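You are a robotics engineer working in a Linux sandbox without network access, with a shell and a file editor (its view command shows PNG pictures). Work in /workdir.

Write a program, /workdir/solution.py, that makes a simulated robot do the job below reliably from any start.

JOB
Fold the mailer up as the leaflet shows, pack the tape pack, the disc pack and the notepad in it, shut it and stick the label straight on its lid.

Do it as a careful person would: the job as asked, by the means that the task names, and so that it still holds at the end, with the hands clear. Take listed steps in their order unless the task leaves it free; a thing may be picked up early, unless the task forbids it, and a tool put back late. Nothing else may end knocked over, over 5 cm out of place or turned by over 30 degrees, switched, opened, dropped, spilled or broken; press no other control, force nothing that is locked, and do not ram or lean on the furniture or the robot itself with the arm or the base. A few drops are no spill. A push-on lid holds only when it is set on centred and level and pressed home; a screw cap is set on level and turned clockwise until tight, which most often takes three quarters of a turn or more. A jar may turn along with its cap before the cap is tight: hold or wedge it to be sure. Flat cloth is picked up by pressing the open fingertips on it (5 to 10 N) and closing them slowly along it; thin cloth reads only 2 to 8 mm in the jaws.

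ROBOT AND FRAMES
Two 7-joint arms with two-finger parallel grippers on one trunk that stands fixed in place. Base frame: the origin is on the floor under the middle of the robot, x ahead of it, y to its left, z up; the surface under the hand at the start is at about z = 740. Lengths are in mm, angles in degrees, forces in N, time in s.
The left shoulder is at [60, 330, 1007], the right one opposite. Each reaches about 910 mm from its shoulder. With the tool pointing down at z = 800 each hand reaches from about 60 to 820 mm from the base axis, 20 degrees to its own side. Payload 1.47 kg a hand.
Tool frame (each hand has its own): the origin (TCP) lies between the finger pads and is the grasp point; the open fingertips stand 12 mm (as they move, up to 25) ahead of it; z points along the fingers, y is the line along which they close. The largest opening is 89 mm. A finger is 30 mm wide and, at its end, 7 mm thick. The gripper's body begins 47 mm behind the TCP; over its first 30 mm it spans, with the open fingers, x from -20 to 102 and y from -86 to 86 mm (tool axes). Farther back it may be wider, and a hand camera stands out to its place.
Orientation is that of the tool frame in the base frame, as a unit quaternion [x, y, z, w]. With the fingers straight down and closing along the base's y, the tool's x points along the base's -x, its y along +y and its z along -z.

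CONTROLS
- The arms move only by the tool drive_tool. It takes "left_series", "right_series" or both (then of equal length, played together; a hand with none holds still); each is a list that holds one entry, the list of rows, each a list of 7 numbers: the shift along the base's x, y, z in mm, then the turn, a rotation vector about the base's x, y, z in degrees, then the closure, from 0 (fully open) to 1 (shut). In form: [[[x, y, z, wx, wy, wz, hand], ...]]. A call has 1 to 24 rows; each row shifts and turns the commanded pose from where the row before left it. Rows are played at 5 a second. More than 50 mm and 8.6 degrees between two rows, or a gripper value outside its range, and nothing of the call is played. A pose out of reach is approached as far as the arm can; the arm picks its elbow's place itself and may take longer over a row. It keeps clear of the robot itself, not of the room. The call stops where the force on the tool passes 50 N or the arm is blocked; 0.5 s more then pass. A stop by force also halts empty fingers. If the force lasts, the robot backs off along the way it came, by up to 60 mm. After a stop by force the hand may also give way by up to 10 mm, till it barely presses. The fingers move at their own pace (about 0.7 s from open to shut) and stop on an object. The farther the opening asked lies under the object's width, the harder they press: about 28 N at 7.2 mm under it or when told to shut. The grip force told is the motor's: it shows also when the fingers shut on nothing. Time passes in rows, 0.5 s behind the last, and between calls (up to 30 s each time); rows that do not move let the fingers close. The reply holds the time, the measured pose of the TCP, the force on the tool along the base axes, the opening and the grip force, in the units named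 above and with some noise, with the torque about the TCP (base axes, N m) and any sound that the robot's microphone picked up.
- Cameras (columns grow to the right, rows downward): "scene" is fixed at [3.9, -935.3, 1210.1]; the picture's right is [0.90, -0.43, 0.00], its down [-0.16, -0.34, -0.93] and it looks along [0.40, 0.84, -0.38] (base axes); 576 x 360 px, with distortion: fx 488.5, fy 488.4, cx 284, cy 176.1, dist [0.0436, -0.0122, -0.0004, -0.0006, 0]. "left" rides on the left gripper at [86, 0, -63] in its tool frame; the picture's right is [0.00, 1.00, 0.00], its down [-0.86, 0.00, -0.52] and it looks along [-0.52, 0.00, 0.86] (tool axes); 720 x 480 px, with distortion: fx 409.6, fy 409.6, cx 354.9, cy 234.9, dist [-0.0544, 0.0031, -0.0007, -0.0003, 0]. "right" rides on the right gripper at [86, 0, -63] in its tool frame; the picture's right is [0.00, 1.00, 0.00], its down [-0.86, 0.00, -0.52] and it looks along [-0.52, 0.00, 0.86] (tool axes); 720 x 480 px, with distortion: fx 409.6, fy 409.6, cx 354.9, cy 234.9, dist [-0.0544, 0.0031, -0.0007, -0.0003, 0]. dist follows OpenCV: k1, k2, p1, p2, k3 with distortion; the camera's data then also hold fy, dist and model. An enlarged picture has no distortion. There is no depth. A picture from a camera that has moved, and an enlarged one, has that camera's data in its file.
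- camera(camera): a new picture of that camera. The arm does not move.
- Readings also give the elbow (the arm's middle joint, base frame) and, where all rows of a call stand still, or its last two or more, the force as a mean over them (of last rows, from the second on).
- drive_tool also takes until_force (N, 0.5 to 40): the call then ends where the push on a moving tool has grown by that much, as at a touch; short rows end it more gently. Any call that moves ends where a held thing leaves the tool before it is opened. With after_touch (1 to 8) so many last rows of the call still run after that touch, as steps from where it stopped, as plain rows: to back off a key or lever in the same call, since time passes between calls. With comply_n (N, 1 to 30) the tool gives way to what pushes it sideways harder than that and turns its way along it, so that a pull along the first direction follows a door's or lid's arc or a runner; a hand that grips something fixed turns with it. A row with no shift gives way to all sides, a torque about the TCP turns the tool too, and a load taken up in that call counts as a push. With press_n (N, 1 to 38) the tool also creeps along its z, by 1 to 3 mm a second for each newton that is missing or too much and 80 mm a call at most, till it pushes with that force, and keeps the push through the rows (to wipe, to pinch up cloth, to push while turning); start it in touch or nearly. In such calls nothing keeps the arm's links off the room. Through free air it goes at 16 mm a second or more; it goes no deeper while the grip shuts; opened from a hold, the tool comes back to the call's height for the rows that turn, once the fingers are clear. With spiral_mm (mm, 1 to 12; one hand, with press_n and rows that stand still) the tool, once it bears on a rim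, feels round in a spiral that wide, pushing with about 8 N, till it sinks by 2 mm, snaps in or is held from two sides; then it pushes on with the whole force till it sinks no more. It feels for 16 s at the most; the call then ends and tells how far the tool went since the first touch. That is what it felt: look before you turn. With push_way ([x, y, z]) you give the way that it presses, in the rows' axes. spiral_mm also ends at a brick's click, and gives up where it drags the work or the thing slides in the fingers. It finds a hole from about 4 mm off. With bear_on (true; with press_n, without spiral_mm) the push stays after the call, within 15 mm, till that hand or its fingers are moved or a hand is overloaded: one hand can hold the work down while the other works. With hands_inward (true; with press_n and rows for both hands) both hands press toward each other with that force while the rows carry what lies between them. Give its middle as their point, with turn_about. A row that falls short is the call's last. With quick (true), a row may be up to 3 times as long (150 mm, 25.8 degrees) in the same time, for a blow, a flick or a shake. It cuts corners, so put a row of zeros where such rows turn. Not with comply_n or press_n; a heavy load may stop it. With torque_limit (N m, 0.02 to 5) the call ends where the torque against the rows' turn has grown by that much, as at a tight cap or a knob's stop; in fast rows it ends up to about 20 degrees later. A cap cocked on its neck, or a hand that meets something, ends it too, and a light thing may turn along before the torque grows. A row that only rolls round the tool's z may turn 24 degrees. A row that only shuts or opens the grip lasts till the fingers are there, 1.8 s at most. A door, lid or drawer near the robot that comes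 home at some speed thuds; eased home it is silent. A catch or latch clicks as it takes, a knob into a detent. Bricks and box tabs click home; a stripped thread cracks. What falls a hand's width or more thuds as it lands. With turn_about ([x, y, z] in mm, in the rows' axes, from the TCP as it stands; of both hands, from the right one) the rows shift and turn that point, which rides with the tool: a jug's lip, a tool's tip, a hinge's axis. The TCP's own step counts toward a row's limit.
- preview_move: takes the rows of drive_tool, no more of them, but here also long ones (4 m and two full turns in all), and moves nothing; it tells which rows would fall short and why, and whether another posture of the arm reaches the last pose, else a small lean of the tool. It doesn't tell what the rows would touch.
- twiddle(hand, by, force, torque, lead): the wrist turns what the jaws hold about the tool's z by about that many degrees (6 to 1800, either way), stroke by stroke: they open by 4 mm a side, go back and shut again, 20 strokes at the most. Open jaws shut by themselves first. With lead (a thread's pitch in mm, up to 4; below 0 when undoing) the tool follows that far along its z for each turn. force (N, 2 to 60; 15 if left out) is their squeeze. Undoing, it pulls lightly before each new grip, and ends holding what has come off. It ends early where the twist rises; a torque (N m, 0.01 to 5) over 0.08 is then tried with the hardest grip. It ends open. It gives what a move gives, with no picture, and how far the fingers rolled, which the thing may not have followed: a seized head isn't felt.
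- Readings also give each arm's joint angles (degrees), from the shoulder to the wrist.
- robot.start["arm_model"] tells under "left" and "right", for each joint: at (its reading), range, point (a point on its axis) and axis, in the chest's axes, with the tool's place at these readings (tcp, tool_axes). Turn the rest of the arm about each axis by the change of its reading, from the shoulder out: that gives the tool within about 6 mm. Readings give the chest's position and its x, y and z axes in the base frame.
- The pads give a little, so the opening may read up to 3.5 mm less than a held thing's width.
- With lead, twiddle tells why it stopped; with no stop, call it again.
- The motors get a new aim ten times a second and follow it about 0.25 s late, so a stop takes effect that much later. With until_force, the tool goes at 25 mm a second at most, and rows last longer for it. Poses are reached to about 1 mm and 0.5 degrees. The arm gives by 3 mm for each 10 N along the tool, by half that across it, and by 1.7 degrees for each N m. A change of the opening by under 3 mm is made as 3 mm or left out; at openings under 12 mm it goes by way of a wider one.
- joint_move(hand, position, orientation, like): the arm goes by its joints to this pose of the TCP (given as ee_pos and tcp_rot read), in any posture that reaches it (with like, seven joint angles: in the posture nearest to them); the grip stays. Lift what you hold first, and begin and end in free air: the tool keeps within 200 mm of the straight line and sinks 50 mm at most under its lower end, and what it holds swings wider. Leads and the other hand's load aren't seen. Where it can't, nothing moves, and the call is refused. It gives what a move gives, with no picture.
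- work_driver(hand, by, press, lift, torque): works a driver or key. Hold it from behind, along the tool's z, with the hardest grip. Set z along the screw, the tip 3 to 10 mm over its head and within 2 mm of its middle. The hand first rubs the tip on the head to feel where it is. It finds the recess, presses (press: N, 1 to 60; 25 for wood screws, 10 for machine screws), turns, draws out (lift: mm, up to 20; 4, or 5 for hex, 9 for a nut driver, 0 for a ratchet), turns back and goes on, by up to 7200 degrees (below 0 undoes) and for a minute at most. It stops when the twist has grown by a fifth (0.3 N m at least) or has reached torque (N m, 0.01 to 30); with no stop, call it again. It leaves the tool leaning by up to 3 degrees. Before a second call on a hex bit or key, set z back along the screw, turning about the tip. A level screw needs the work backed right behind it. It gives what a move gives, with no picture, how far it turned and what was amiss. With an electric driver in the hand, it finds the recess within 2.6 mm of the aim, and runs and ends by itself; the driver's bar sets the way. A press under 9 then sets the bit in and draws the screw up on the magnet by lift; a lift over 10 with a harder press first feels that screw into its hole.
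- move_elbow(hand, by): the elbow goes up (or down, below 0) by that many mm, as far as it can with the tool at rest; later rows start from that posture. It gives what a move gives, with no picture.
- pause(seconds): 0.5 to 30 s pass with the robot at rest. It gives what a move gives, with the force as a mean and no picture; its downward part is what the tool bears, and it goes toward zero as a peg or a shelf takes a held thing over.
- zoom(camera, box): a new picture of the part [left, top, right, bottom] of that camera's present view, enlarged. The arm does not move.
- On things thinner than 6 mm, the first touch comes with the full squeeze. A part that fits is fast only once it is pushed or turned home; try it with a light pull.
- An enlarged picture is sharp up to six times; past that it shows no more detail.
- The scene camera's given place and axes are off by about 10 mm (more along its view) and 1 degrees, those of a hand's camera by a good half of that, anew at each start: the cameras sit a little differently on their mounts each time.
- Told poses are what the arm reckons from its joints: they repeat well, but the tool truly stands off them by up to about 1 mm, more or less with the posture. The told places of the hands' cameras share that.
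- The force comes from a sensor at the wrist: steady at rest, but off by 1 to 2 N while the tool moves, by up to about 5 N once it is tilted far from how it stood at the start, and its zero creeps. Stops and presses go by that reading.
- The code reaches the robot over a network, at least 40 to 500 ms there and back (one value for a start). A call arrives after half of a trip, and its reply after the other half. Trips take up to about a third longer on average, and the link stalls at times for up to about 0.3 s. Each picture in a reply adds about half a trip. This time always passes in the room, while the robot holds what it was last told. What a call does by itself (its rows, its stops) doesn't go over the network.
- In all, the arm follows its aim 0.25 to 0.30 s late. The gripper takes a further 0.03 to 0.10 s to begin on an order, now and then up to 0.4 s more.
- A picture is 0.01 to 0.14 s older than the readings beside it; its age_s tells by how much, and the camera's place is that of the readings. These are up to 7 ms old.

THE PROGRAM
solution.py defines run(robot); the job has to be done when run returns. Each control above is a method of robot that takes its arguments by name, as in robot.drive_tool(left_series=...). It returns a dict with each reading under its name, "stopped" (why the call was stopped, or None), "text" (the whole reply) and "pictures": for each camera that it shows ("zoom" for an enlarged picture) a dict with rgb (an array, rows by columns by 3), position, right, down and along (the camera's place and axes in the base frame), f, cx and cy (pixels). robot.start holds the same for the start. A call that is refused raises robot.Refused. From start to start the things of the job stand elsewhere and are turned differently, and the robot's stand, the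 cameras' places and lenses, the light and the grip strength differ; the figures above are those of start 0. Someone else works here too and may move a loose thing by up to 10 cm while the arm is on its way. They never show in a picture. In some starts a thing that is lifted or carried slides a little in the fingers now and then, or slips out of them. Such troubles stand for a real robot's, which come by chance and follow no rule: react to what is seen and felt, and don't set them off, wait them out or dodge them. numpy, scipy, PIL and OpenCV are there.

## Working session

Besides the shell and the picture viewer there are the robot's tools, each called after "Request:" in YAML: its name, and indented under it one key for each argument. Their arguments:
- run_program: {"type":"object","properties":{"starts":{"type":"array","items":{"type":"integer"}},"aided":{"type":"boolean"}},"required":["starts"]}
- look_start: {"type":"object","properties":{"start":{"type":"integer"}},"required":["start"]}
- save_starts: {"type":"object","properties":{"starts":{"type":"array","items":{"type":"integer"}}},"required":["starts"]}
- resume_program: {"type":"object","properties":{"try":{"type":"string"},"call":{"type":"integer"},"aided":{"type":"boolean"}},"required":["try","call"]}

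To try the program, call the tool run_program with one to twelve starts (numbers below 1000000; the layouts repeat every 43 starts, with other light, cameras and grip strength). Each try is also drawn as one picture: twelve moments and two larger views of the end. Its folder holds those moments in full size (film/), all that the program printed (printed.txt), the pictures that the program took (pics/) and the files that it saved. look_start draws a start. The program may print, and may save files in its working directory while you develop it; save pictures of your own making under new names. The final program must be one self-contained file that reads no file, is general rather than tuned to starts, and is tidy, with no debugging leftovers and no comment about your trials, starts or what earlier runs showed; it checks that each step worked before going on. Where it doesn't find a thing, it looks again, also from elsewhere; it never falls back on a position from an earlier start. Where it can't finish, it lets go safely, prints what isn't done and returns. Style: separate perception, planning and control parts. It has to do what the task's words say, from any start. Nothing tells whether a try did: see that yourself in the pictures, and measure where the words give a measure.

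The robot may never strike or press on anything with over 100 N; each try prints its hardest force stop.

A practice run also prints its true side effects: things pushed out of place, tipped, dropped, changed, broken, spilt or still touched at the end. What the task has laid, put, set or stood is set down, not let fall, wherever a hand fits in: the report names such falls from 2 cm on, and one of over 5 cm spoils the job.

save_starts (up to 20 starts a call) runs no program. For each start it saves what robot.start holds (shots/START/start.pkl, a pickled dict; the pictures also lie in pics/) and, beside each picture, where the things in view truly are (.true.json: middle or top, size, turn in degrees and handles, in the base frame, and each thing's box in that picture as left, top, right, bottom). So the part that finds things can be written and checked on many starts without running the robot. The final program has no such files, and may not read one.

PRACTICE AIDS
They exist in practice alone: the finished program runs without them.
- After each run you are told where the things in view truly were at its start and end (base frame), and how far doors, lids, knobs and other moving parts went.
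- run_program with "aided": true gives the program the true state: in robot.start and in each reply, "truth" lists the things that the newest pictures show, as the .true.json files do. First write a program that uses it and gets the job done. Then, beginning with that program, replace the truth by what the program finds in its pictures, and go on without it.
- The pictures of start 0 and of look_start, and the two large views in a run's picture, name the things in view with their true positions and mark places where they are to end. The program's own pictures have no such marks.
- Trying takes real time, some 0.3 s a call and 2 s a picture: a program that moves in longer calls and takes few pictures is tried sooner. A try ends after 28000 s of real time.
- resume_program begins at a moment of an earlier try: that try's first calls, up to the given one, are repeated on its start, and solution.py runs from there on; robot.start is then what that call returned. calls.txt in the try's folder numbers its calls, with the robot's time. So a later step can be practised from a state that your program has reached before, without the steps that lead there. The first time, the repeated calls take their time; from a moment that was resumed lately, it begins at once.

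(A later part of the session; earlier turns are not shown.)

```bash
cd /workdir; cat src/c_tplan.py src/d_eyes.py src/e_fold.py
```

```text
# ---------------------------------------------------------------- planning: where the mailer lies for each step

# A station: the least, best and greatest x, y and heading at which both arms reach their work, and the zones
# (x from, to, y from, to in the mailer's frame) taken up by the card, by fingers at the table, and by a hand's body.
Station = namedtuple("Station", "x y heading card fingers body")
SPREAD_CARD = [(-60, 60, -256, 256), (-85, 0, -100, 100)]
FLAT_CARD = SPREAD_CARD + [(66, 250, -158, 158), (250, 322, -88, 88)]
FOR_WALLS = Station((380, 430, 450), (-200, -100, -10), (-4, 0, 8), FLAT_CARD, [], [(-140, 0, -160, 160)])
FOR_RIGHT_EARS = Station((420, 450, 520), (-200, -70, 60), (-8, 0, 4), SPREAD_CARD, [],
                         [(-200, -100, -220, 0), (-100, 50, -280, 0), (50, 200, -296, 0)])
FOR_LEFT_SIDE = Station((420, 450, 510), (-220, -100, 40), (-8, 0, 4), SPREAD_CARD,
                        [(-50, 0, 0, 296), (-80, 150, 0, 205)], [(-110, 0, -160, 0)])
FOR_RIGHT_SIDE = Station((410, 450, 530), (-160, 0, 130), (-12, 0, 12), [(-60, 60, -256, 0), (-85, 62, -100, 125)], [],
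                         [(-100, 30, -420, 0)])
FOR_PACKING = Station((450, 470, 490), (-150, -70, -40), (0, 0, 0), [(-80, 66, -125, 125)], [(-60, 66, 0, 215)],
                      [(-200, 66, -225, 0)])


def zone_points(zones):
    return np.concatenate([rim([(x0, y0), (x1, y0), (x1, y1), (x0, y1)], 12)[:, 0] for x0, x1, y0, y1 in zones])


class Site:
    """How far each place on the table is from anything that stands there, and from the tall label feeder."""

    FRAME, HALF, PITCH = Frame((500, 0, TABLE), 0), 170, 4
    MARGIN = 20

    def __init__(self, taken, label):
        def feeder(front):
            corners = np.array([label.point(x, y, 0) for x, y in ((-58, front), (58, front), (58, 93), (-58, 93))])
            return cv2.fillConvexPoly(np.zeros(taken.shape, np.uint8), self.cells(corners[:, :2]).astype(np.int32), 1) > 0

        self.from_feeder = self.distances(feeder(-44))
        self.from_any = self.distances((taken & (self.from_feeder > 50)) | feeder(-21))

    def cells(self, points):
        return np.clip(np.round((points - self.FRAME.origin[:2]) / self.PITCH).astype(int) + self.HALF, 0, 2 * self.HALF)

    def distances(self, taken):
        outside, inside = (cv2.distanceTransform(mask.astype(np.uint8), cv2.DIST_L2, 5) for mask in (~taken, taken))
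        return (outside - inside) * self.PITCH

    def crowding(self, distances, zones, places):
        """For each place (x, y, heading), by how much the zones lack their margin there."""
        x, y = zone_points(zones).T
        along, across = cos(places[..., 2:]), sin(places[..., 2:])
        cells = self.cells(np.stack([x * along - y * across, x * across + y * along], -1) + places[..., None, :2])
        return np.maximum(self.MARGIN - distances[cells[..., 1], cells[..., 0]].min(-1), 0)

    def place(self, station):
        """The mailer's frame for a station."""
        ranges = station.x, station.y, station.heading
        places = np.stack(np.meshgrid(*[np.arange(least, most + 1, step) for (least, _, most), step
                                        in zip(ranges, (10, 5, 4))]), -1).reshape(-1, 3)
        cost = (self.crowding(self.from_any, station.card + station.fingers, places) ** 2
                + self.crowding(self.from_feeder, station.body, places) ** 2
                + abs(places - [best for _, best, _ in ranges]) @ (0.3, 0.1, 3))
        x, y, heading = places[cost.argmin()]
        return Frame((x, y, TABLE), heading)

    def route(self, start, station):
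        """Two frames that take the mailer to a station with its card clear of what stands around."""
        goal = self.place(station)
        first, last = (vec(*frame.origin[:2], frame.heading) for frame in (start, goal))
        detours = np.stack(np.meshgrid(*[np.arange(-80, 81, 20)] * 2, vec(-0.5, 0, 0.5) * (last - first)[2]), -1)
        detours = detours.reshape(-1, 3)
        middles = (first + last) / 2 + detours
        parts = np.linspace(0, 1, 7)[1:, None, None]
        ways = np.concatenate([first + (middles - first) * parts, middles + (last - middles) * parts])
        cost = (self.crowding(self.from_any, station.card, ways) ** 2).mean(0) + abs(detours) @ (0.3, 0.3, 0.3)
        x, y, heading = middles[cost.argmin()]
        return Frame((x, y, TABLE), heading), goal


# ---------------------------------------------------------------- control: looking

def overlook(hand, point, turn, lean=CAMERA_TILT, heading=0):
    """The pose that puts a hand's camera at a point. With the full lean it looks straight down."""
    heading += 180 + SIDE[hand] * turn
    pose = Pose((0, 0, 0), heading, (-lean * cos(heading), -lean * sin(heading)), OPEN)
    return pose.shifted(point - pose.tcp - pose.rotation.apply(CAMERA_PLACE))


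class Eyes:
    """Takes the hand cameras to where they see, and keeps what was last known of the mailer and the things."""

    SURE = 0.55

    def __init__(self, arms):
        self.arms = arms
        self.mounts = {hand: np.zeros(6) for hand in SIDE}
        self.mailer = None
        self.places = {}

    def view(self, hand, pose=None):
        if pose:
            self.arms.travel(hand, pose)
        picture = self.arms.call("camera", camera=hand)["pictures"][hand]
        return View(picture, hand, self.mounts[hand], self.arms.width(hand))

    def survey(self):
        """Find the blank, and the cameras' true mounts by seeing it from several sides. Returns the pictures."""
        for x in (490, 420, 600):
            views = [self.view(hand, overlook(hand, vec(x, side * 200, 1280), 180)) for hand, side in SIDE.items()]
            blank = find_blank(views)
            if not blank:
                continue
            middle = blank.frame.point(70, 0, 0)
            for hand, side in SIDE.items():
                self.arms.park(OTHER[hand])
                views += [self.view(hand, pose) for pose in (
                    overlook(hand, middle + (0, 0, 440), 180), overlook(hand, middle + (0, 0, 400), 90),
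                    overlook(hand, middle + (-190, side * 50, 370), 20, 0))]
            self.mailer, mounts = fit_outline(views, blank, calibrate=list(SIDE))
            if self.mailer.agreement > 0.8:
                self.mounts = mounts
                for view in views:
                    view.mount = mounts[view.hand]
                return views
        raise Failure("the flat mailer was not found")

    def fit_mailer(self, view, free=(), headings=(0,)):
        """The mailer as a picture shows it: near where it was, or else wherever it has got to."""
        near = fit_outline([view], self.mailer, free)[0]
        if near.agreement > 0.85:
            return near
        moved = fit_outline([view], match_silhouette([view], self.mailer, free, headings), free)[0]
        return max(near, moved, key=lambda mailer: mailer.agreement)

    def check_mailer(self, hand, free=()):
        """Look at the mailer from a hand's own side, and take over its place and the angles of the free folds."""
        side = SIDE[hand]
        for place, turn in (((10, side * 200, 400), 270), ((90, side * 190, 420), 245), ((-50, side * 250, 440), 270)):
            box = self.mailer.frame
            seen = self.fit_mailer(self.view(hand, overlook(hand, box.point(place), turn, 0, box.heading)), free, (0, -25, 25))
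            if seen.agreement > 0.6:
                self.mailer = seen
                return
        raise Failure("the mailer does not have the shape that it should have by now")

    def spot(self, view, thing, near, radius, floors):
        """The frame of a thing's top, if a picture shows it lying on one of the floors near a point."""
        for floor in floors:
            sureness, place = find_thing(view, thing, vec(*near[:2], TABLE + floor + thing.size[2]), radius)
            if sureness > self.SURE:
                self.places[thing.name] = place
                return place
        return None

    def search(self, hand, thing, floors):
        """Look for a thing from above, first where it was last seen and then all over this hand's side."""
        side = SIDE[hand]
        spots = [(x, side * y) for y in (330, 120, 480) for x in (400, 560)]
        if thing.name in self.places:
            spots.insert(0, self.places[thing.name].origin[:2])
        for x, y in spots:
            view = self.view(hand, overlook(hand, vec(max(x, 330), y - side * 60, TABLE + 400), 90, 20))
            if place := self.spot(view, thing, (x, y), 280, floors):
                return place
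        raise Failure(f"the {thing.name} was not found")


class Work:
    """What all steps of the job share."""

    def __init__(self, arms, eyes, site):
        self.arms, self.eyes, self.site = arms, eyes, site

    @property
    def box(self):
        return self.eyes.mailer.frame

    @property
    def folds(self):
        return self.eyes.mailer.folds

    def folded(self, angles):
        self.folds.update(angles)

    def hover(self, hand, stance):
        """Take up a stance over the mailer, and again if this hand's camera shows it to have been moved."""
        for _ in range(3):
            self.arms.move_both({mover: [pose] for mover, pose in stance().items()})
            seen = self.eyes.fit_mailer(self.eyes.view(hand), headings=(0, -25, 25))
            if seen.agreement < 0.6:
                self.arms.park(OTHER[hand])
                self.eyes.check_mailer(hand)
            else:
                moved = np.linalg.norm(seen.frame.origin - self.box.origin)
                self.eyes.mailer = seen
                if moved < 6:
                    return
        raise Failure("the mailer does not stay in its place")

# ---------------------------------------------------------------- control: folding the mailer

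class Folder(Work):
    """Folds the blank into a tray with its lid standing open."""

    GRIP_Y, GRIP_Z = 28, 48

    def about_y(self, pose, x, degrees):
        """A pose carried round a crease that lies on the table at x. Positive is away from the robot."""
        return pose.turned(self.box.point(x, 0, CARD / 2), spin(self.box.way(0, 1, 0), degrees))

    def front_grip(self, hand, angle=90, opening=0.0):
        """The pose of a hand on the front wall when that stands at this angle."""
        upright = self.box.pose(hand, (-HALF_DEPTH, SIDE[hand] * self.GRIP_Y, self.GRIP_Z), 90, opening=opening)
        return self.about_y(upright, -HALF_DEPTH, angle - 90)

    def steadying_grip(self, hand, angle=90, opening=0.0):
        """A grip on the front wall that leaves the other side of the mailer free."""
        side = SIDE[hand]
        upright = self.box.pose(hand, (-HALF_DEPTH, side * 50, 42), 270, (0, side * 20), opening)
        return self.about_y(upright, -HALF_DEPTH, angle - 90)

    def hold_down(self, hand, force):
        self.arms.touch(hand, (0, 0, -20))
        self.arms.bear(hand, force, self.box.way(-0.3, 0, -1))

    def lift_front_wall(self):
        """Pry the front wall off the table with a pad pressed against its edge, and take hold of it."""
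        arms, y = self.arms, -self.GRIP_Y

        def pad(x, z, opening=44):
            return self.box.pad_pose(RIGHT, (x, y, z), (1, 0, 0), 90, (-6, 0), opening)

        def edge(angle):
            return self.box.way(-WALL * cos(angle), 0, WALL * sin(angle))

        def stance(height):
            return {LEFT: self.box.pose(LEFT, (42, y, 17 + height), 225, (22, 20)), RIGHT: pad(-HALF_DEPTH - WALL - 6, 7 + height)}

        arms.travel(RIGHT, stance(150)[RIGHT])
        arms.travel(LEFT, stance(150)[LEFT])
        for height in (150, 50):
            self.hover(RIGHT, lambda: stance(height))
        arms.move_both({hand: [pose] for hand, pose in stance(0).items()})
        box = self.box
        arms.touch(RIGHT, (0, 0, -12))
        self.hold_down(LEFT, 34)
        arms.press(RIGHT, [arms.aim[RIGHT]] * 8, box.way(1, 0, -0.1), 14)
        for first, last in ((0, 8), (8, 20), (20, 35), (35, 50)):
            now, middle = arms.aim[RIGHT], (first + last) / 2
            path = [now.shifted(edge(angle) - edge(first)) for angle in steps(first, last, 1.5 if first < 10 else 3)[1:]]
            arms.press(RIGHT, path, box.way(cos(middle), 0, -sin(middle)), 14)
        outside = -HALF_DEPTH - WALL - 8
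        arms.move(RIGHT, pad(-115, 62), pad(outside, 50, 70), pad(outside, 6, 70), speed=70)
        arms.move(RIGHT, *[pad(-HALF_DEPTH - WALL * cos(angle), max(6, 79 * sin(angle) - 29),
                               np.interp(angle, (25, 50, 90), (70, 38, 16))) for angle in steps(20, 86, 6)], speed=50)
        arms.move(RIGHT, self.front_grip(RIGHT, opening=14), self.front_grip(RIGHT), speed=40)
        arms.ease_off(LEFT)
        arms.move(RIGHT, self.front_grip(RIGHT), speed=40)

    def carry(self, hand, station):
        """Slide the mailer over the table to a station by what a hand holds of it."""
        path = [self.arms.aim[hand]]
        for goal in self.site.route(self.box, station):
            start, grip = self.box, path[-1]
            turn = goal.heading - start.heading
            path += [grip.turned(start.origin, about_z(turn * part)).shifted((goal.origin - start.origin) * part)
                     for part in np.linspace(0, 1, 2 + int(abs(turn) / 3))[1:]]
            self.eyes.mailer.frame = goal
        self.arms.move(hand, *path[1:], speed=70)

    def overfold_front_wall(self, top=152):
        """Hold the wall folded well over until its crease has set, so that it springs back to upright."""
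        self.arms.move(RIGHT, *[self.front_grip(RIGHT, angle) for angle in steps(90, top, 6)], speed=60)
        self.arms.wait(12)
        self.arms.move(RIGHT, *[self.front_grip(RIGHT, angle) for angle in steps(top, 88, 6)], speed=60)

    def break_back_crease(self):
        """Hold the back wall down and swing the base up by the front wall."""
        arms, box = self.arms, self.box

        def swung(angle):
            grip = self.front_grip(RIGHT, 90 + angle * 0.1)
            hinge = box.point(-HALF_DEPTH, 0, CARD / 2)
            depth = 2 * HALF_DEPTH
            return grip.shifted(box.point(HALF_DEPTH - depth * cos(angle), 0, CARD / 2 + depth * sin(angle)) - hinge)

        holder = box.pose(LEFT, (112, 40, 19), 225, (12, 32))
        arms.travel(LEFT, holder, TABLE + 150)
        self.hold_down(LEFT, 14)
        arms.move(RIGHT, *map(swung, steps(0, 100, 5)), speed=80)
        arms.move(RIGHT, *map(swung, steps(100, 60, 5)), speed=80)
        arms.ease_off(LEFT)
        arms.move(LEFT, arms.aim[LEFT].shifted(box.way(0, 200, 130)))
        arms.move(RIGHT, *map(swung, steps(60, 0, 5)), speed=80)

    def wing_grip(self, angle, opening=0.0, hand=LEFT):
        """The pose of a hand on the lid's wing when the back wall stands at this angle."""
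        upright = self.box.pose(hand, (HALF_DEPTH, SIDE[hand] * 118, 135), 270, (0, SIDE[hand] * 55), opening)
        return self.about_y(upright, HALF_DEPTH, 90 - angle)

    def overfold_back_wall(self, top=148):
        arms = self.arms
        ready = self.wing_grip(40, 70)
        arms.move(LEFT, ready.backed(60).shifted(0, 0, 30), ready.backed(60))
        arms.move(LEFT, ready, self.wing_grip(42), speed=70)
        arms.move(LEFT, *[self.wing_grip(angle) for angle in steps(42, 65, 6)], speed=90)
        arms.move(RIGHT, self.front_grip(RIGHT, 86), self.front_grip(RIGHT, 85, 40), speed=40)
        arms.move(RIGHT, arms.aim[RIGHT].backed(60), self.box.pose(RIGHT, (-60, -260, 230), 180, opening=40))
        arms.move(LEFT, *[self.wing_grip(angle).shifted(0, 0, -3) for angle in steps(65, top, 5)], speed=100)
        arms.wait(6)
        arms.move(LEFT, *[self.wing_grip(angle).shifted(0, 0, -1) for angle in steps(top, 85, 5)], speed=100)
        arms.move(LEFT, self.wing_grip(82, 60), speed=40)
        arms.move(LEFT, arms.aim[LEFT].backed(70))

    def take_front_wall(self, hand, angle):
        """Take the leaning front wall between the pads, to steady the mailer."""
        ready = self.steadying_grip(hand, angle, 44)
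        self.arms.travel(hand, ready.backed(90))
        self.arms.move(hand, ready.backed(45))
        self.arms.move(hand, ready, self.steadying_grip(hand, angle, 16), self.steadying_grip(hand, angle), speed=70)
        self.arms.move(hand, self.steadying_grip(hand, 87).shifted(0, 0, -1.5), speed=40)

    def leave_front_wall(self, hand):
        self.arms.move(hand, self.steadying_grip(hand, 87), self.steadying_grip(hand, 85, 36), speed=40)
        self.arms.move(hand, self.arms.aim[hand].backed(90))

    def ear_path(self, hand, end):
        """The shut fingers' way round the front (-1) or back (1) ear, low down so that the wall keeps standing."""
        side = SIDE[hand]
        # Each station: distance in from the wall, y, height, the hand's turn, its lean along x and outward.
        if end > 0:
            stations = [(-42, 190, 62, 195, -12, 48), (-42, 144, 22, 195, -12, 48), (10, 143, 22, 195, -18, 45),
                        (32, 135, 22, 200, -20, 42), (44, 116, 22, 205, -18, 42), (44, 92, 22, 225, -18, 40),
                        (34, 68, 22, 245, -24, 32), (25, 58, 22, 245, -26, 32)]
        else:
            stations = [(-42, 140, 100, 225, -10, 20), (-42, 140, 20, 225, -10, 20), (12, 146, 20, 225, -8, 22),
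                        (36, 138, 20, 225, -6, 25), (48, 118, 20, 225, -5, 25), (48, 96, 20, 225, -5, 25),
                        (44, 83, 20, 225, -5, 25), (39, 72, 20, 225, -4, 25)]
        return [self.box.pose(hand, (end * (HALF_DEPTH - inward), side * y, z), turn, (along, side * outward))
                for inward, y, z, turn, along, outward in stations]

    def fold_ear(self, hand, end):
        path = self.ear_path(hand, end)
        self.arms.move(hand, path[0].shifted(0, 0, 70), path[0])
        self.arms.move(hand, *path[1:5], speed=70)
        self.arms.move(hand, *path[5:], speed=70)
        self.arms.wait(3)
        self.arms.move(hand, *path[-2:-5:-1], speed=90)
        self.arms.move(hand, self.arms.aim[hand].backed(100))

    def side_path(self, hand):
        """The shut fingers' way from under the side panel until that stands upright."""
        side = SIDE[hand]
        return [self.box.pose(hand, (-30 + angle / 4, side * (HALF_WIDTH + 135 * cos(angle) + 14 * sin(angle)),
                                     max(14, 130 * sin(angle) - 4)), 90, (0, side * 45)) for angle in steps(0, 90, 7.5)]

    def raise_side(self, hand, tipped):
        """While the other hand tips the mailer through these poses, reach under its side panel and stand that up."""
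        arms, box, other = self.arms, self.box, OTHER[hand]
        path = self.side_path(hand)
        outside = path[0].shifted(box.way(0, SIDE[hand] * 40, 0))
        arms.move(hand, outside.shifted(0, 0, 120).but(opening=0))
        arms.move(other, *tipped, speed=70)
        arms.move(hand, outside, path[0], speed=80)
        arms.move(other, *reversed(tipped), speed=70)
        arms.move(hand, *path[1:], speed=90)

    def rolling_pose(self, hand, angle):
        """The inner fingertip on the inner wall when that has been rolled over by this angle."""
        side = SIDE[hand]
        radius = np.interp(angle, (100, 150), (50, 64))
        inner = np.interp(angle, (0, 90, 150), (103, 98, 97)) - radius * sin(angle) + 12 * max(cos(angle), 0)
        opening = np.interp(angle, (55, 90), (0, 1)) * (np.interp(angle, (100, 135), (112, 106)) - inner)
        height = max(77 + radius * cos(angle), 19)
        lean = np.interp(angle, (70, 130), (0, -12)), side * np.interp(angle, (0, 70), (45, 0))
        return self.box.pose(hand, (-3, side * (inner + opening / 2), height), np.interp(angle, (0, 70), (90, 0)),
                             lean, opening)

    def side_grip(self, hand, opening=0.0):
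        """The pose of a hand astride a double side wall, its palm just over the wall's top."""
        return self.box.pose(hand, (-3, SIDE[hand] * 100, 19), 0, (-12, 0), opening)

    def roll_side(self, hand, first, last):
        self.arms.move(hand, *[self.rolling_pose(hand, angle) for angle in steps(first, last, 7)[1:]], speed=50)

    def lock_side(self, hand):
        """Squeeze the double wall shut and press on its top until the tabs click into the floor."""
        arms = self.arms
        arms.move(hand, self.rolling_pose(hand, 172), *[self.side_grip(hand)] * 3, speed=20)
        arms.press(hand, [arms.aim[hand].but(opening=9)] * 14, (0, 0, -1), 30)
        arms.jaws(hand, 26)
        arms.move(hand, self.side_grip(hand, 26), speed=30)
        self.folded({f"{hand} {part}": 90 for part in ("outer", "top", "inner")})

    def take_wing(self, hand, angle):
        """Take the lid by its wing and stand the back wall upright."""
        ready = self.wing_grip(angle, 70, hand)
        self.arms.move(hand, ready.backed(70).shifted(0, 0, 30), ready.backed(70))
        self.arms.move(hand, ready, *[self.wing_grip(part, 0, hand) for part in steps(angle, 90, 5)], speed=70)

    def leave_wing(self, hand):
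        self.arms.move(hand, self.wing_grip(88, 50, hand), speed=40)
        self.arms.move(hand, self.arms.aim[hand].backed(70))

    def take_up_front_wall(self):
        self.lift_front_wall()
        self.folded({"front": 90})
        self.arms.move(LEFT, self.arms.aim[LEFT].backed(100))
        self.arms.park(LEFT)
        self.carry(RIGHT, FOR_WALLS)
        self.eyes.check_mailer(LEFT)

    def stand_up_walls(self):
        self.break_back_crease()
        self.overfold_front_wall()
        self.overfold_back_wall()
        self.folded({"front": 86, "back": 85})
        self.arms.park(RIGHT)
        self.eyes.check_mailer(LEFT, ("front", "back", "lid"))

    def fold_ears(self, hand, station):
        holder = OTHER[hand]
        self.take_front_wall(holder, self.folds["front"])
        self.carry(holder, station)
        self.folded({"front": 87})
        self.eyes.check_mailer(hand, ("back", "lid"))
        self.arms.move(hand, self.arms.aim[hand].but(opening=0).shifted(0, SIDE[hand] * 100, 0))
        for end, name in ((1, "back"), (-1, "front")):
            self.fold_ear(hand, end)
            self.folded({f"{hand} {name} ear": 88})

    def fold_right_ears(self):
        self.fold_ears(RIGHT, FOR_RIGHT_EARS)
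        self.leave_front_wall(LEFT)
        self.arms.park(LEFT)
        self.eyes.check_mailer(RIGHT, ("front", "back", "lid"))

    def fold_left_ears(self):
        self.fold_ears(LEFT, FOR_LEFT_SIDE)

    def fold_left_side(self):
        level = self.arms.aim[RIGHT]
        self.raise_side(LEFT, [self.about_y(level, HALF_DEPTH, angle) for angle in steps(0, 24, 4)])
        self.roll_side(LEFT, 0, 90)
        self.folded({"left outer": 88, "left top": 45, "left inner": 45})
        self.leave_front_wall(RIGHT)
        self.eyes.check_mailer(RIGHT, ("back", "lid"))
        self.take_wing(RIGHT, self.folds["back"])
        self.roll_side(LEFT, 90, 165)
        self.lock_side(LEFT)
        self.folded({"front": 90, "back": 88})
        self.arms.move(LEFT, self.side_grip(LEFT), speed=30)
        self.leave_wing(RIGHT)

    def fold_right_side(self):
        arms = self.arms
        arms.park(RIGHT)
        self.carry(LEFT, FOR_RIGHT_SIDE)
        self.eyes.check_mailer(RIGHT, ("back", "lid"))
        arms.park(RIGHT)
        level, edge = arms.aim[LEFT], self.box.point(0, HALF_WIDTH + CARD / 2, 0)
        self.raise_side(RIGHT, [level.turned(edge, spin(self.box.way(-1, 0, 0), angle)) for angle in steps(0, 9, 3)])
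        self.roll_side(RIGHT, 0, 165)
        self.lock_side(RIGHT)
        self.folded({"back": 90})
        arms.move(RIGHT, arms.aim[RIGHT].backed(90))
        arms.park(RIGHT)
        self.carry(LEFT, FOR_PACKING)
        arms.move(LEFT, self.side_grip(LEFT, 26), speed=40)
        arms.move(LEFT, arms.aim[LEFT].backed(110))
        self.eyes.check_mailer(LEFT, ("lid",))
```

```bash
cd /workdir; cat src/f_pack.py src/g_shut.py src/h_label.py src/z_run.py dev/hooks.py dev/see.py dev/build.py
```

```text
# ---------------------------------------------------------------- control: packing

class Packer(Work):
    """Stacks the goods in the middle of the mailer, clear of where its wings and flap go in."""

    TIP_HEIGHT = 5.5
    FLOORS = (MAT, 0)

    @staticmethod
    def lean(thing):
        return 0 if thing is TAPE_PACK else 10

    def seat(self, thing, floor):
        """The pose in which the left hand sets a thing down on this height, and where it comes down from."""
        z = floor + self.TIP_HEIGHT
        if thing is TAPE_PACK:
            seat = self.box.pose(LEFT, (-16, 0, z), 270)
            return seat, seat.shifted(self.box.way(-16, 0, 55))
        seat = self.box.pose(LEFT, (4, 0, z), 0, (-self.lean(thing), 0))
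        return seat, seat.shifted(self.box.way(-8, 0, 90 - z))

    def astride(self, thing, place):
        """The pose of the open left hand that grips a thing across its width when it shuts."""
        _, width, height = thing.size
        heading, lean = 315 + wrap(place.heading - 315, 180), self.lean(thing)
        grip = Pose(place.point(0, 0, self.TIP_HEIGHT - height), heading, (lean * cos(heading), lean * sin(heading)), width)
        return Pose.of_tool(grip.tcp, grip.rotation, width + 24, heading)

    def pick(self, thing):
        """Returns whether the thing is in the left hand."""
        arms, eyes, width = self.arms, self.eyes, thing.size[1]
        place = eyes.places.get(thing.name) or eyes.search(LEFT, thing, self.FLOORS)
        arms.travel(LEFT, self.astride(thing, place).shifted(0, 0, 150), TABLE + 160)
        place = eyes.spot(eyes.view(LEFT), thing, place.origin, 130, self.FLOORS) or eyes.search(LEFT, thing, self.FLOORS)
        arms.travel(LEFT, self.astride(thing, place).shifted(0, 0, 45), TABLE)
        place = eyes.spot(eyes.view(LEFT), thing, place.origin, 20, self.FLOORS)
        if not place:
            return False
        wide = self.astride(thing, place)
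        arms.move(LEFT, wide.shifted(0, 0, 25), wide, speed=70)
        arms.jaws(LEFT, width - 3)
        arms.shift(LEFT, 0, 0, 150)
        return True

    def put(self, thing, floor):
        arms, width = self.arms, thing.size[1]
        seat, above = (pose.but(opening=width - 3) for pose in self.seat(thing, floor))
        arms.move(LEFT, above.but(tip=self.box.point(-60, 80, 150)), above.shifted(0, 0, 30))
        arms.move(LEFT, above, seat.shifted(0, 0, 6), speed=90)
        arms.touch(LEFT, (0, 0, -12), 2.5)
        arms.jaws(LEFT, width + 10)
        arms.move(LEFT, arms.aim[LEFT].shifted(0, 0, 16), above.but(opening=width + 10), speed=90)
        arms.move(LEFT, arms.aim[LEFT].but(tip=self.box.point(-60, 80, 150)))

    def pack(self):
        floor = CARD
        for thing in GOODS:
            if not any(self.pick(thing) for _ in range(3)):
                raise Failure(f"the {thing.name} could not be picked up")
            self.put(thing, floor)
            view = self.eyes.view(LEFT, overlook(LEFT, self.box.point(-30, 20, 330), 200, 31, self.box.heading))
            self.eyes.spot(view, thing, self.box.origin, 80, (floor,))
            floor += thing.size[2]

# ---------------------------------------------------------------- control: shutting the lid

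class Closer(Work):
    """Creases the lid's flap and wings and tucks them into the tray."""

    HINGE_Z = WALL + CARD / 2

    def wall_grip(self, hand, opening=0.0):
        """The pose of a hand on the front end of a side wall, leaning away from the lid."""
        return self.box.pose(hand, (-28, SIDE[hand] * 100, 48), 0, (-22, 0), opening)

    def take_wall(self, hand):
        ready = self.wall_grip(hand, 40)
        self.arms.travel(hand, ready.backed(110))
        self.arms.move(hand, ready.backed(50))
        self.arms.move(hand, ready, self.wall_grip(hand), self.wall_grip(hand), speed=80)

    def leave_wall(self, hand):
        self.arms.move(hand, self.wall_grip(hand, 34), speed=40)
        self.arms.move(hand, self.arms.aim[hand].backed(110))

    def flap_grip(self, angle, opening=0.0):
        """The pose of the left hand on the flap when that is folded by this angle."""
        upright = self.box.pose(LEFT, (HALF_DEPTH, 64, 228), 270, (0, 66), opening)
        return upright.turned(self.box.point(HALF_DEPTH, 0, self.HINGE_Z + LID), spin(self.box.way(0, -1, 0), angle))

    def crease_flap(self, top=105, rest=50):
        arms, ready = self.arms, self.flap_grip(0, 60)
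        arms.move(LEFT, ready.backed(60).shifted(self.box.way(-120, 60, 0)), ready.backed(60))
        arms.move(LEFT, ready, self.flap_grip(0), self.flap_grip(0), speed=80)
        arms.move(LEFT, *map(self.flap_grip, steps(0, top, 6)), speed=80)
        arms.move(LEFT, *map(self.flap_grip, steps(top, rest, 6)), speed=80)
        arms.move(LEFT, self.flap_grip(rest, 50), speed=40)
        arms.move(LEFT, arms.aim[LEFT].backed(110))

    def wing_push(self, hand, angle):
        """The shut fingers on the outside of a wing that is folded by this angle."""
        side, radius = SIDE[hand], 40
        x = HALF_DEPTH - radius * sin(angle) + np.interp(angle, (0, 90, 150), (14, 0, -6))
        y = 92 + radius * cos(angle) + 10 * sin(angle)
        return self.box.pose(hand, (x, side * y, 116), 270, (np.interp(angle, (30, 140), (0, -28)), side * 52))

    def crease_wing(self, hand, top=152):
        arms = self.arms
        start = self.wing_push(hand, 0).shifted(self.box.way(16, 0, 0))
        arms.move(hand, start.backed(70), start)
        arms.move(hand, *[self.wing_push(hand, angle) for angle in steps(0, top, 8)], speed=70)
        arms.wait(8)
        arms.move(hand, *[self.wing_push(hand, angle) for angle in steps(top, 70, 10)], speed=70)
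        arms.move(hand, arms.aim[hand].backed(70))

    def on_lid(self, lid):
        """The point on the lid's outside that the rear finger bears on."""
        radius = LID - 62
        return vec(HALF_DEPTH - radius * sin(lid) + 2 * cos(lid), 0, self.HINGE_Z + radius * cos(lid) + 2 * sin(lid))

    def on_flap(self, lid, flap):
        """The point on the flap's outside that the front finger bears on."""
        edge = vec(HALF_DEPTH - LID * sin(lid), 0, self.HINGE_Z + LID * cos(lid))
        return edge + 46 * vec(-sin(lid + flap), 0, cos(lid + flap)) + 2 * vec(cos(lid + flap), 0, sin(lid + flap))

    def cage(self, lid, flap=122):
        """The right hand astride lid and flap, which keeps the flap folded well under."""
        front, rear = self.on_flap(lid, flap), self.on_lid(lid)
        span = rear - front
        lean = np.degrees(np.arctan2(-span[2], span[0]))
        return self.box.pose(RIGHT, (front + rear) / 2, 270, (lean, 0), np.linalg.norm(span))

    def tuck_path(self):
        """The right hand's way in three legs: fold the flap under, bring it into the tray, lay the lid down."""
        box, last = self.box, self.cage(62)
        lean = box.local(box.origin + vec(*last.lean, 0))[0]
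        fold = [box.pad_pose(RIGHT, self.on_flap(max(flap - 70, 0) / 8, flap), (1, 0, 0), 270, (22, 0), 62)
                for flap in steps(30, 112, 8)]
        lower = [self.cage(lid) for lid in steps(12, 62, 4)]
        lay = [box.pad_pose(RIGHT, self.on_lid(lid), (-1, 0, 0), 270, (np.interp(lid, (62, 76), (lean, 0)), 0),
                            np.interp(lid, (62, 76), (last.opening, 68))) for lid in steps(62, 90, 3)]
        return fold, lower, lay

    def crease_flap_and_wings(self):
        arms = self.arms
        self.eyes.check_mailer(LEFT, ("lid",))
        arms.travel(LEFT, self.box.pose(LEFT, (-60, 240, 240), 270))
        self.take_wall(RIGHT)
        self.crease_flap()
        self.crease_wing(LEFT)
        self.leave_wall(RIGHT)
        arms.move(RIGHT, self.box.pose(RIGHT, (-60, -240, 240), 270))
        arms.move(LEFT, self.box.pose(LEFT, (-80, 200, 200), 0))
        self.take_wall(LEFT)
        self.crease_wing(RIGHT)
        self.leave_wall(LEFT)
        arms.park(LEFT)
        self.folded({"flap": 51, "left wing": 85, "right wing": 85})
        self.eyes.check_mailer(RIGHT, ("lid", "flap", "left wing", "right wing"))

    def shut(self):
        arms = self.arms
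        fold, lower, lay = self.tuck_path()
        arms.travel(RIGHT, fold[0].shifted(0, 0, 40))
        arms.move(RIGHT, *fold, speed=60)
        arms.move(RIGHT, *lower, *lay, speed=50)
        arms.move(RIGHT, arms.aim[RIGHT].shifted(0, 0, 50).but(opening=80), speed=60)
        self.folded({"lid": 76, "flap": 100, "left wing": 90, "right wing": 90})
        self.eyes.check_mailer(RIGHT, ("lid",))
        arms.move(RIGHT, self.box.pose(RIGHT, (-40, 0, 130), 180, opening=70))
        arms.move(RIGHT, self.box.pose(RIGHT, (-40, 0, 80), 180, opening=70), speed=30)
        arms.press(RIGHT, [arms.aim[RIGHT]] * 10, (0, 0, -1), 10)
        arms.shift(RIGHT, 0, 0, 40, speed=40)
        self.folded({"lid": 90, "flap": 90})
        self.eyes.check_mailer(RIGHT, ("lid",))


# ---------------------------------------------------------------- control: the label

class Labeller(Work):
    """Peels the label off its feeder by a corner and lays it on the lid.

    A label's frame here has x toward the top of its print.
    """

    SLANT = 65
    LID_TOP = 75

    def grip(self, label, opening=0.0):
        """The right hand, lying level, on the label's overhanging right corner."""
        return label.pose(RIGHT, (-49, -37, 1.5), 270 - self.SLANT, vec(cos(self.SLANT), sin(self.SLANT)) * -87, opening)

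    def find(self):
        """The label's frame on its feeder, as seen from close above."""
        eyes = self.eyes
        place = eyes.places[LABEL.name]
        for _ in range(3):
            view = eyes.view(RIGHT, overlook(RIGHT, place.point(0, 0, 240), 110))
            if seen := eyes.spot(view, LABEL, place.origin, 40, (FEEDER,)):
                return Frame(seen.origin, seen.heading + 90)
            place = eyes.search(RIGHT, LABEL, (FEEDER,))
        raise Failure("the label was not found")

    def peel(self):
        arms, label = self.arms, self.find()
        ready, grip = self.grip(label, 18).backed(35), self.grip(label)
        arms.move(RIGHT, ready.shifted(0, 0, 120), ready)
        self.eyes.view(RIGHT)
        arms.move(RIGHT, self.grip(label, 18), speed=40)
        arms.move(RIGHT, grip, grip, grip)
        path = []
        for z in steps(2, 40, 2):
            ahead = z * z / 60 if z < 20 else 6.7 + 0.6 * (z - 20)
            path.append(grip.shifted(label.way(0.9 * ahead, 0.4 * ahead, z)))
        arms.move(RIGHT, *path, speed=20)
        arms.shift(RIGHT, 0, 0, 60, speed=50)

    @property
    def goal(self):
        return Frame(self.box.point(0, -20, self.LID_TOP), self.box.heading)

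    def laying(self, height):
        """The right hand at this height over the lid, such that the drooping label unrolls onto its place."""
        goal, slack = self.goal, min(height / 52, 1) ** 2
        grip = self.grip(goal)
        dip = spin(goal.way(-0.7, 0.7, 0), np.interp(height, (13, 50), (15, 0)))
        return grip.turned(grip.tip, dip).shifted(goal.way(11 * slack, 8 * slack, height))

    def dabber(self, x, y, height):
        return self.goal.pose(LEFT, (x, y, height), 225, (6, 6))

    def lay(self):
        """Lay the label down, and hold it there while the right hand draws its finger out from under the glue."""
        arms, goal = self.arms, self.goal
        arms.move(RIGHT, self.laying(100), speed=100)
        arms.move(RIGHT, self.laying(70), speed=50)
        self.eyes.view(LEFT, overlook(LEFT, goal.point(20, 60, 250), 90, 25, goal.heading))
        arms.move(RIGHT, *map(self.laying, steps(65, 13, 4)), speed=25)
        arms.move(LEFT, self.dabber(28, 42, 92), self.dabber(8, 12, 12))
        arms.touch(LEFT, (0, 0, -20))
        arms.bear(LEFT, 16)
        arms.move(RIGHT, arms.aim[RIGHT].but(opening=14).shifted(0, 0, 7), speed=25)
        arms.shift(RIGHT, goal.way(-29, -29, 0), speed=20)
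        arms.ease_off(LEFT)
        arms.move(RIGHT, arms.aim[RIGHT].backed(30).shifted(0, 0, 80))
        arms.park(RIGHT)

    def press_on(self):
        for x, y in ((0, -32), (-32, -32), (-32, 0), (-32, 32), (0, 32), (32, 32), (32, 0), (32, -32)):
            self.arms.move(LEFT, self.dabber(x, y, 22), self.dabber(x, y, 8), speed=120)
            self.arms.touch(LEFT, (0, 0, -16), 5, 25)
            self.arms.move(LEFT, self.dabber(x, y, 22), speed=120)
        view = self.eyes.view(LEFT, overlook(LEFT, self.goal.point(0, 0, 260), 180, CAMERA_TILT, self.box.heading))
        self.eyes.spot(view, LABEL, self.goal.origin, 60, (self.LID_TOP,))
        self.arms.park(LEFT)


# ---------------------------------------------------------------- the job

def take_stock(robot, arms, eyes):
    """Look the table over. Returns the site as planning sees it."""
    for hand in (LEFT, RIGHT, LEFT):
        try:
            arms.swing(hand, overlook(hand, vec(490, SIDE[hand] * 200, 1280), 180))
        except robot.Refused:
            continue
    views = eyes.survey()
    for thing in GOODS:
        eyes.spot(views[0], thing, (480, 300), 330, (MAT,))
    label = eyes.spot(views[1], LABEL, (430, -430), 260, (FEEDER,)) or eyes.search(RIGHT, LABEL, (FEEDER,))
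    return Site(taken_places(views, Site.FRAME, Site.HALF, Site.PITCH), label)


def job(arms, eyes, site):
    """The steps in their order, each under the name of what it gets done."""
    folder, packer, closer, labeller = (kind(arms, eyes, site) for kind in (Folder, Packer, Closer, Labeller))
    return [folder.take_up_front_wall, folder.stand_up_walls, folder.fold_right_ears, folder.fold_left_ears,
            folder.fold_left_side, folder.fold_right_side, packer.pack, closer.crease_flap_and_wings, closer.shut,
            labeller.peel, labeller.lay, labeller.press_on]


def run(robot):
    arms = Arms(robot)
    eyes = Eyes(arms)
    for step in job(arms, eyes, take_stock(robot, arms, eyes)):
        step()
import sys,traceback; sys.path.insert(0,'/workdir/dev')
from drv import *
KINDS={k.__name__:k for k in (Pose,Frame,Mailer,Site)}
def plain(o):
    if type(o).__name__ in KINDS: return ('#',type(o).__name__,plain(vars(o)))
    return {k:plain(v) for k,v in o.items()} if isinstance(o,dict) else o
def unplain(o):
    if isinstance(o,tuple) and len(o)==3 and isinstance(o[0],str) and o[0]=='#':
        r=object.__new__(KINDS[o[1]]); r.__dict__.update(unplain(o[2])); return r
    return {k:unplain(v) for k,v in o.items()} if isinstance(o,dict) else o
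I=lambda v:','.join('%.0f'%(c+1e-3) for c in v).replace('-0','0')
TN={'front':'front wall','back':'back wall','lid':'lid','flap':'tuck flap','left wing':'left lid wing','right wing':'right lid wing'}
class X:
    """dev context: logs to log.txt, keeps looks, checkpoints after each step"""
    def __init__(s,robot,resume=None,truth=False):
        s.d=Dev(robot); s.log=open('log.txt','w',buffering=1); s.d.log=s.log; s.arms=a=Arms(s.d); s.eyes=e=Eyes(a); s.site=None; s.last={}; s.ms=''; s.next=0; s.use_truth=truth
        s.cam={k:v for k,v in robot.start['pictures']['scene'].items() if k!='rgb'} if 'scene' in robot.start.get('pictures',{}) else None
        if resume:
            st=pickle.load(open(glob.glob(f'/workdir/runs/{resume[0]}*/ck_{resume[1]}.pkl')[0],'rb')); T=st.pop('T'); st=unplain(st)
            s.d.n=st['n']; s.d.T={**T,**s.d.T}; a.aim=st['aim']; a.bearing=st['bearing']; e.mounts,e.mailer,e.places=st['mounts'],st['mailer'],st['places']; s.site=st['site']; s.next=st['next']; s.cam=st['cam']
        call,view,fit,spot=a.call,e.view,e.fit_mailer,e.spot
        def who():
            fr=sys._getframe(2)
            while fr.f_locals.get('self') in(a,e) or fr.f_code.co_name in('hold_down','hover','traced','kept','fitted','spotted','<listcomp>','<genexpr>'): fr=fr.f_back
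            return fr.f_code.co_name[:12]
        def traced(control,**k):
            r=call(control,**k)
            if control in('drive_tool','joint_move','pause'): s.st(who(),[h for h in SIDE if h+'_series' in k or k.get('hand')==h])
            return r
        def kept(hand,pose=None):
            if pose: a.travel(hand,pose)
            p=a.call('camera',camera=hand)['pictures'][hand]
            pickle.dump(dict(pic=p,hand=hand,tag=who(),T=s.d.T,seen=s.d.seen,mounts=e.mounts,mailer=plain(e.mailer),reading={k:v for k,v in a.reading.items() if k not in('pictures','truth')}),open('look_%03d_%s.pkl'%(s.d.n,who()),'wb'))
            return View(p,hand,e.mounts[hand],a.width(hand))
        def fitted(v,free=(),*r,**k):
            m=fit(v,free,*r,**k); T=s.d.T; t=s.true_frame()
            if t:
                s.say(s.d.n,'SEE',who(),'ag %.2f'%m.agreement,'err',m.frame.local(t.origin)[:2],'%.1f'%wrap(t.heading-m.frame.heading),'moved',I(e.mailer.frame.local(m.frame.origin)[:2]),*['%s %.0f/%.0f'%(n,m.folds[n],T.get('mailer '+TN[n],{}).get('now',-99)) for n in free if n in TN])
                if s.use_truth: m=Mailer(t,{**e.mailer.folds,**{n:T['mailer '+TN[n]]['now'] for n in free if 'mailer '+TN[n] in T}},1)
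            else: s.say(s.d.n,'SEE',who(),'ag %.2f'%m.agreement,'moved',I(e.mailer.frame.local(m.frame.origin)[:2]),*['%s %.0f'%(n,m.folds[n]) for n in free])
            return m
        def spotted(v,thing,*r):
            p=spot(v,thing,*r); t=s.d.T.get(thing.name)
            s.say(s.d.n,'SPOT',who(),thing.name,p and ((p.origin[:2]-t['centre'][:2],'%.1f'%wrap(p.heading-t['yaw'])) if t else (I(e.mailer.frame.local(p.origin)),'%.1f'%wrap(p.heading-e.mailer.frame.heading))))
            return p
        a.call,e.view,e.fit_mailer,e.spot=traced,kept,fitted,spotted
    def say(s,*t): print(*t,file=s.log)
    @property
    def M(s): return s.eyes.mailer.frame if s.eyes.mailer else Frame((0,0,740),0)
    def ck(s,tag):
        e=s.eyes; pickle.dump(dict(T=s.d.T,**plain(dict(n=s.d.n,aim=s.arms.aim,bearing=s.arms.bearing,mounts=e.mounts,mailer=e.mailer,places=e.places,site=s.site,next=s.next,cam=s.cam))),open(f'ck_{tag}.pkl','wb')); s.say('CK',tag,s.d.n,'t',s.arms.reading['time'],'box',I(s.M.origin[:2]),'%.0f'%s.M.heading)
    def true_frame(s):
        m=s.d.T.get('mailer'); return m and Frame((m['centre'][0],m['centre'][1],740),m['yaw']+90)
    def st(s,tag='',hands=(LEFT,RIGHT)):
        a=s.arms; M=s.M; m=s.d.T.get('mailer'); new=[]
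        hs=' '.join(f"{h[0].upper()}({I(M.local(a.measured(h).tip))})F({I(about_z(-M.heading).apply(a.force(h)))})w{a.width(h):.0f}" for h in hands)
        ms=f"M({I(M.local(m['centre']))}) {m['yaw']+90-M.heading:.0f} t{m['tilt']}" if m else ''
        an=dict(re.split('[=?]',t) for t in angles(s.d).split())
        for k in {**s.last,**an}:
            v=float(an.get(k,0))
            if abs(v-s.last.get(k,0))>=2: new.append('%s=%.0f'%(k,v)); s.last[k]=v
        if ms==s.ms: ms=''
        else: s.ms=ms
        s.say(f"{s.d.n} {tag} {hs} {' '.join(new)} {ms}")
    def snap(s,tag='',size=260,at=(0,0,60)):
        c=s.cam; v=s.M.point(at)-c['position']; z=v@c['along']; u=c['cx']+c['f']*(v@c['right'])/z; w=c['cy']+c['f']*(v@c['down'])/z; r=min(size*c['f']/z,287)
        u=np.clip(u,r,576-r); w=np.clip(w,r*.625,360-r*.625)
        s.save(s.arms.call('zoom',camera='scene',box=[int(u-r),int(w-r*.625),int(u+r),int(w+r*.625)])['pictures']['zoom']['rgb'],tag)
    def hand(s,h,tag=''): s.save(s.arms.call('camera',camera=h)['pictures'][h]['rgb'],tag)
    def save(s,im,tag):
        im=cv2.resize(np.ascontiguousarray(im[...,::-1]),(576,360),interpolation=cv2.INTER_AREA); cv2.putText(im,f'{s.d.n} {tag}',(4,18),0,.6,(0,255,255),2)
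        s.d.k+=1; cv2.imwrite('dbg_%02d.png'%s.d.k,im)
    def go(s,last=99):
        try:
            if not s.site: s.site=take_stock(s.d,s.arms,s.eyes); s.say('mounts',s.eyes.mounts,'ag',s.eyes.mailer.agreement); s.ck('0')
            for k,step in list(enumerate(job(s.arms,s.eyes,s.site)))[s.next:last]:
                s.say('==',step.__name__); step(); s.next=k+1; s.ck(str(k+1))
            print('DONE',s.next)
        except Exception as err:
            tb=traceback.extract_tb(err.__traceback__); print('FAILED',s.d.n,type(err).__name__,err,[f.name for f in tb][1:]); s.say('FAILED',err,traceback.format_exc() if not isinstance(err,Failure) else ''); s.snap('fail',200)
import sys,pickle,glob,time; sys.path.insert(0,'/workdir/dev')
for _f in sorted(glob.glob('/workdir/src/*.py')): exec(open(_f).read())
np.set_printoptions(precision=1,suppress=True,linewidth=200)
def looks(run,pat=''):
    return [pickle.load(open(f,'rb')) for f in sorted(glob.glob(f'/workdir/runs/{run}/look_*{pat}*.pkl'))]
def mk(d,mounts=None):
    h=d['hand']; return View(d['pic'],h,(mounts or d.get('mounts') or {}).get(h,np.zeros(6)),d['reading'][h+'_grip_width'])
def draw(v,m=None,rects=(),text=''):
    im=np.ascontiguousarray(v.rgb[...,::-1].astype(np.uint8)); im[v.clear==0]//=2
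    if m is not None:
        for faces in m.placed(CORNERS): cv2.polylines(im,[np.clip(v.pixels(faces[1])*8,-1e5,1e5).astype(np.int32)],True,(255,255,0),1,cv2.LINE_AA,3)
    for F,sz in rects:
        P=np.array([F.point(a*sz[0]/2,b*sz[1]/2,0) for a,b in((1,1),(1,-1),(-1,-1),(-1,1))]); cv2.polylines(im,[(v.pixels(P)*8).astype(np.int32)],True,(255,0,255),1,cv2.LINE_AA,3)
    cv2.putText(im,text,(6,24),0,.8,(0,255,255),2)
    return im
def sheet(ims,n=3,k=.75):
    ims=list(ims)
    while len(ims)%n: ims.append(ims[0]*0)
    cv2.imwrite('/workdir/v/m.png',cv2.resize(np.vstack([np.hstack(ims[i:i+n]) for i in range(0,len(ims),n)]),None,fx=k,fy=k,interpolation=cv2.INTER_AREA))
import sys,glob
# usage: build.py final | build.py dev/exp.py
src=''.join(open(f).read() for f in sorted(glob.glob('/workdir/src/*.py')))
if sys.argv[1]!='final': src+='\n\n'+open('/workdir/dev/hooks.py').read()+'\n'+open(sys.argv[1]).read()
compile(src,'solution.py','exec')
open('/workdir/solution.py','w').write(src)
```

```bash
cd /workdir; cat runs/053_start1/log.txt | cut -c1-260; echo; cat runs/053_start28/log.txt | cut -c1-260 | tail -32
```

```text
1 take_stock L(456,200,430)F(0,0,0)w89  M(487,-132,1) -12 t0
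2 take_stock R(455,-200,431)F(0,-1,0)w89  
3 take_stock L(456,200,431)F(0,0,0)w89  
4 take_stock L(455,200,432)F(0,0,1)w89  
6 take_stock R(456,-200,431)F(0,-1,0)w89  
8 take_stock R(429,-470,299)F(0,0,0)w89  
9 take_stock L(516,-147,331)F(0,0,1)w89  
11 take_stock L(551,-111,290)F(0,0,0)w89  
13 take_stock L(440,-67,295)F(0,0,0)w89  
15 take_stock L(431,469,301)F(0,0,0)w89  
16 take_stock R(517,-145,330)F(0,-1,0)w89  
18 take_stock R(550,-181,292)F(0,0,0)w89  
20 take_stock R(440,-226,295)F(0,0,0)w89  
21 SPOT take_stock notepad (array([0.4, 0.5]), '-1.0')
21 SPOT take_stock disc pack (array([1. , 0.2]), '-0.5')
21 SPOT take_stock tape pack (array([ 0.7, -1.1]), '-0.5')
21 SPOT take_stock label None
22 take_stock R(-42,-207,300)F(0,0,0)w89  M(0,0,1) 1 t0
23 SPOT take_stock label (array([-1. ,  0.7]), '-0.5')
mounts {'left': array([ 3.8, -3. ,  8.3,  0.3,  0.2, -0.4]), 'right': array([ 7.2,  0.1, -6.8, -0.6,  0.4, -0.2])} ag 0.9876179245283019
CK 0 23 t 46.1 box 487,-132 -13
== take_up_front_wall
24 lift_front_w R(-119,-27,159)F(0,0,0)w44  
   >> 25 left hand out of reach, approached as far as the arm can: row 23 (row 23: the arm is stretched; short by 9.0 mm and 2.0 degrees)
25 lift_front_w L(10,52,299)F(0,0,0)w10  
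FAILED a move was out of reach 

21 SPOT take_stock tape pack (array([ 0.5, -0.2]), '0.5')
21 SPOT take_stock label None
22 take_stock R(125,-217,300)F(0,0,0)w89  M(-1,-1,1) -0 t0
23 SPOT take_stock label (array([1.1, 0.2]), '0.0')
mounts {'left': array([ 0.5,  4.7,  8.3,  0.2, -0.1, -0.1]), 'right': array([-2.5, -7.2, -0.3, -0.1,  0.2, -0.5])} ag 1.0
CK 0 23 t 46.1 box 396,-74 -29
== take_up_front_wall
24 lift_front_w R(-119,-29,160)F(0,0,0)w44  
25 lift_front_w L(42,-29,300)F(1,-1,0)w0  
26 lift_front_w L(42,-28,168)F(0,0,0)w0  
27 lift_front_w L(42,-28,167)F(0,0,0)w0 R(-119,-28,159)F(0,0,0)w44  
28 SEE lift_front_w ag 0.98 err [-1.3 -1. ] -0.2 moved 0,0
29 lift_front_w L(43,-29,68)F(1,0,0)w0 R(-118,-28,60)F(0,0,0)w44  M(0,0,1) 0 t0
30 SEE lift_front_w ag 0.86 err [-1.3 -0.7] -0.2 moved 1,1
31 lift_front_w L(42,-28,17)F(1,0,0)w0 R(-120,-28,9)F(0,0,0)w44  
32 lift_front_w R(-118,-28,3)F(0,0,1)w44  
33 lift_front_w L(41,-28,10)F(1,0,1)w0  M(0,-1,1) 0 t0
34 lift_front_w L(42,-28,9)F(-6,5,34)w0  M(1,0,1) 0 t0
35 lift_front_w R(-108,-27,2)F(-13,-3,7)w46  M(3,-1,1) 0 t0
36 lift_front_w R(-104,-28,10)F(-13,0,0)w46 F=6 M(5,-1,2) 0 t0
37 lift_front_w R(-101,-28,24)F(-14,-2,1)w46 F=18 M(5,-2,2) 0 t0
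38 lift_front_w R(-91,-28,43)F(-14,-2,5)w46 F=34 M(6,-1,1) 0 t0
39 lift_front_w R(-77,-28,59)F(-12,-4,9)w46 F=51 
40 lift_front_w R(-102,-28,8)F(0,0,0)w70 F=21 
41 lift_front_w R(-59,-27,52)F(-3,1,1)w18 F=79 M(6,-1,2) 0 t0
42 lift_front_w R(-58,-27,50)F(4,1,1)w4 F=87 M(6,-1,1) 0 t0
43 lift_front_w L(46,-28,24)F(0,0,0)w0 F=89 M(3,-1,1) 0 t0
44 lift_front_w R(-60,-27,50)F(1,0,4)w3  
45 take_up_fron L(88,5,135)F(0,0,0)w0  M(2,-1,2) 0 t0
   >> 46 left hand out of reach, approached as far as the arm can: row 3 (row 3: the arm is stretched; short by 21.0 mm and 0.0 degrees)
46 take_up_fron L(88,5,239)F(1,0,0)w0  M(2,-1,1) 0 t0
FAILED a move was out of reach 
```

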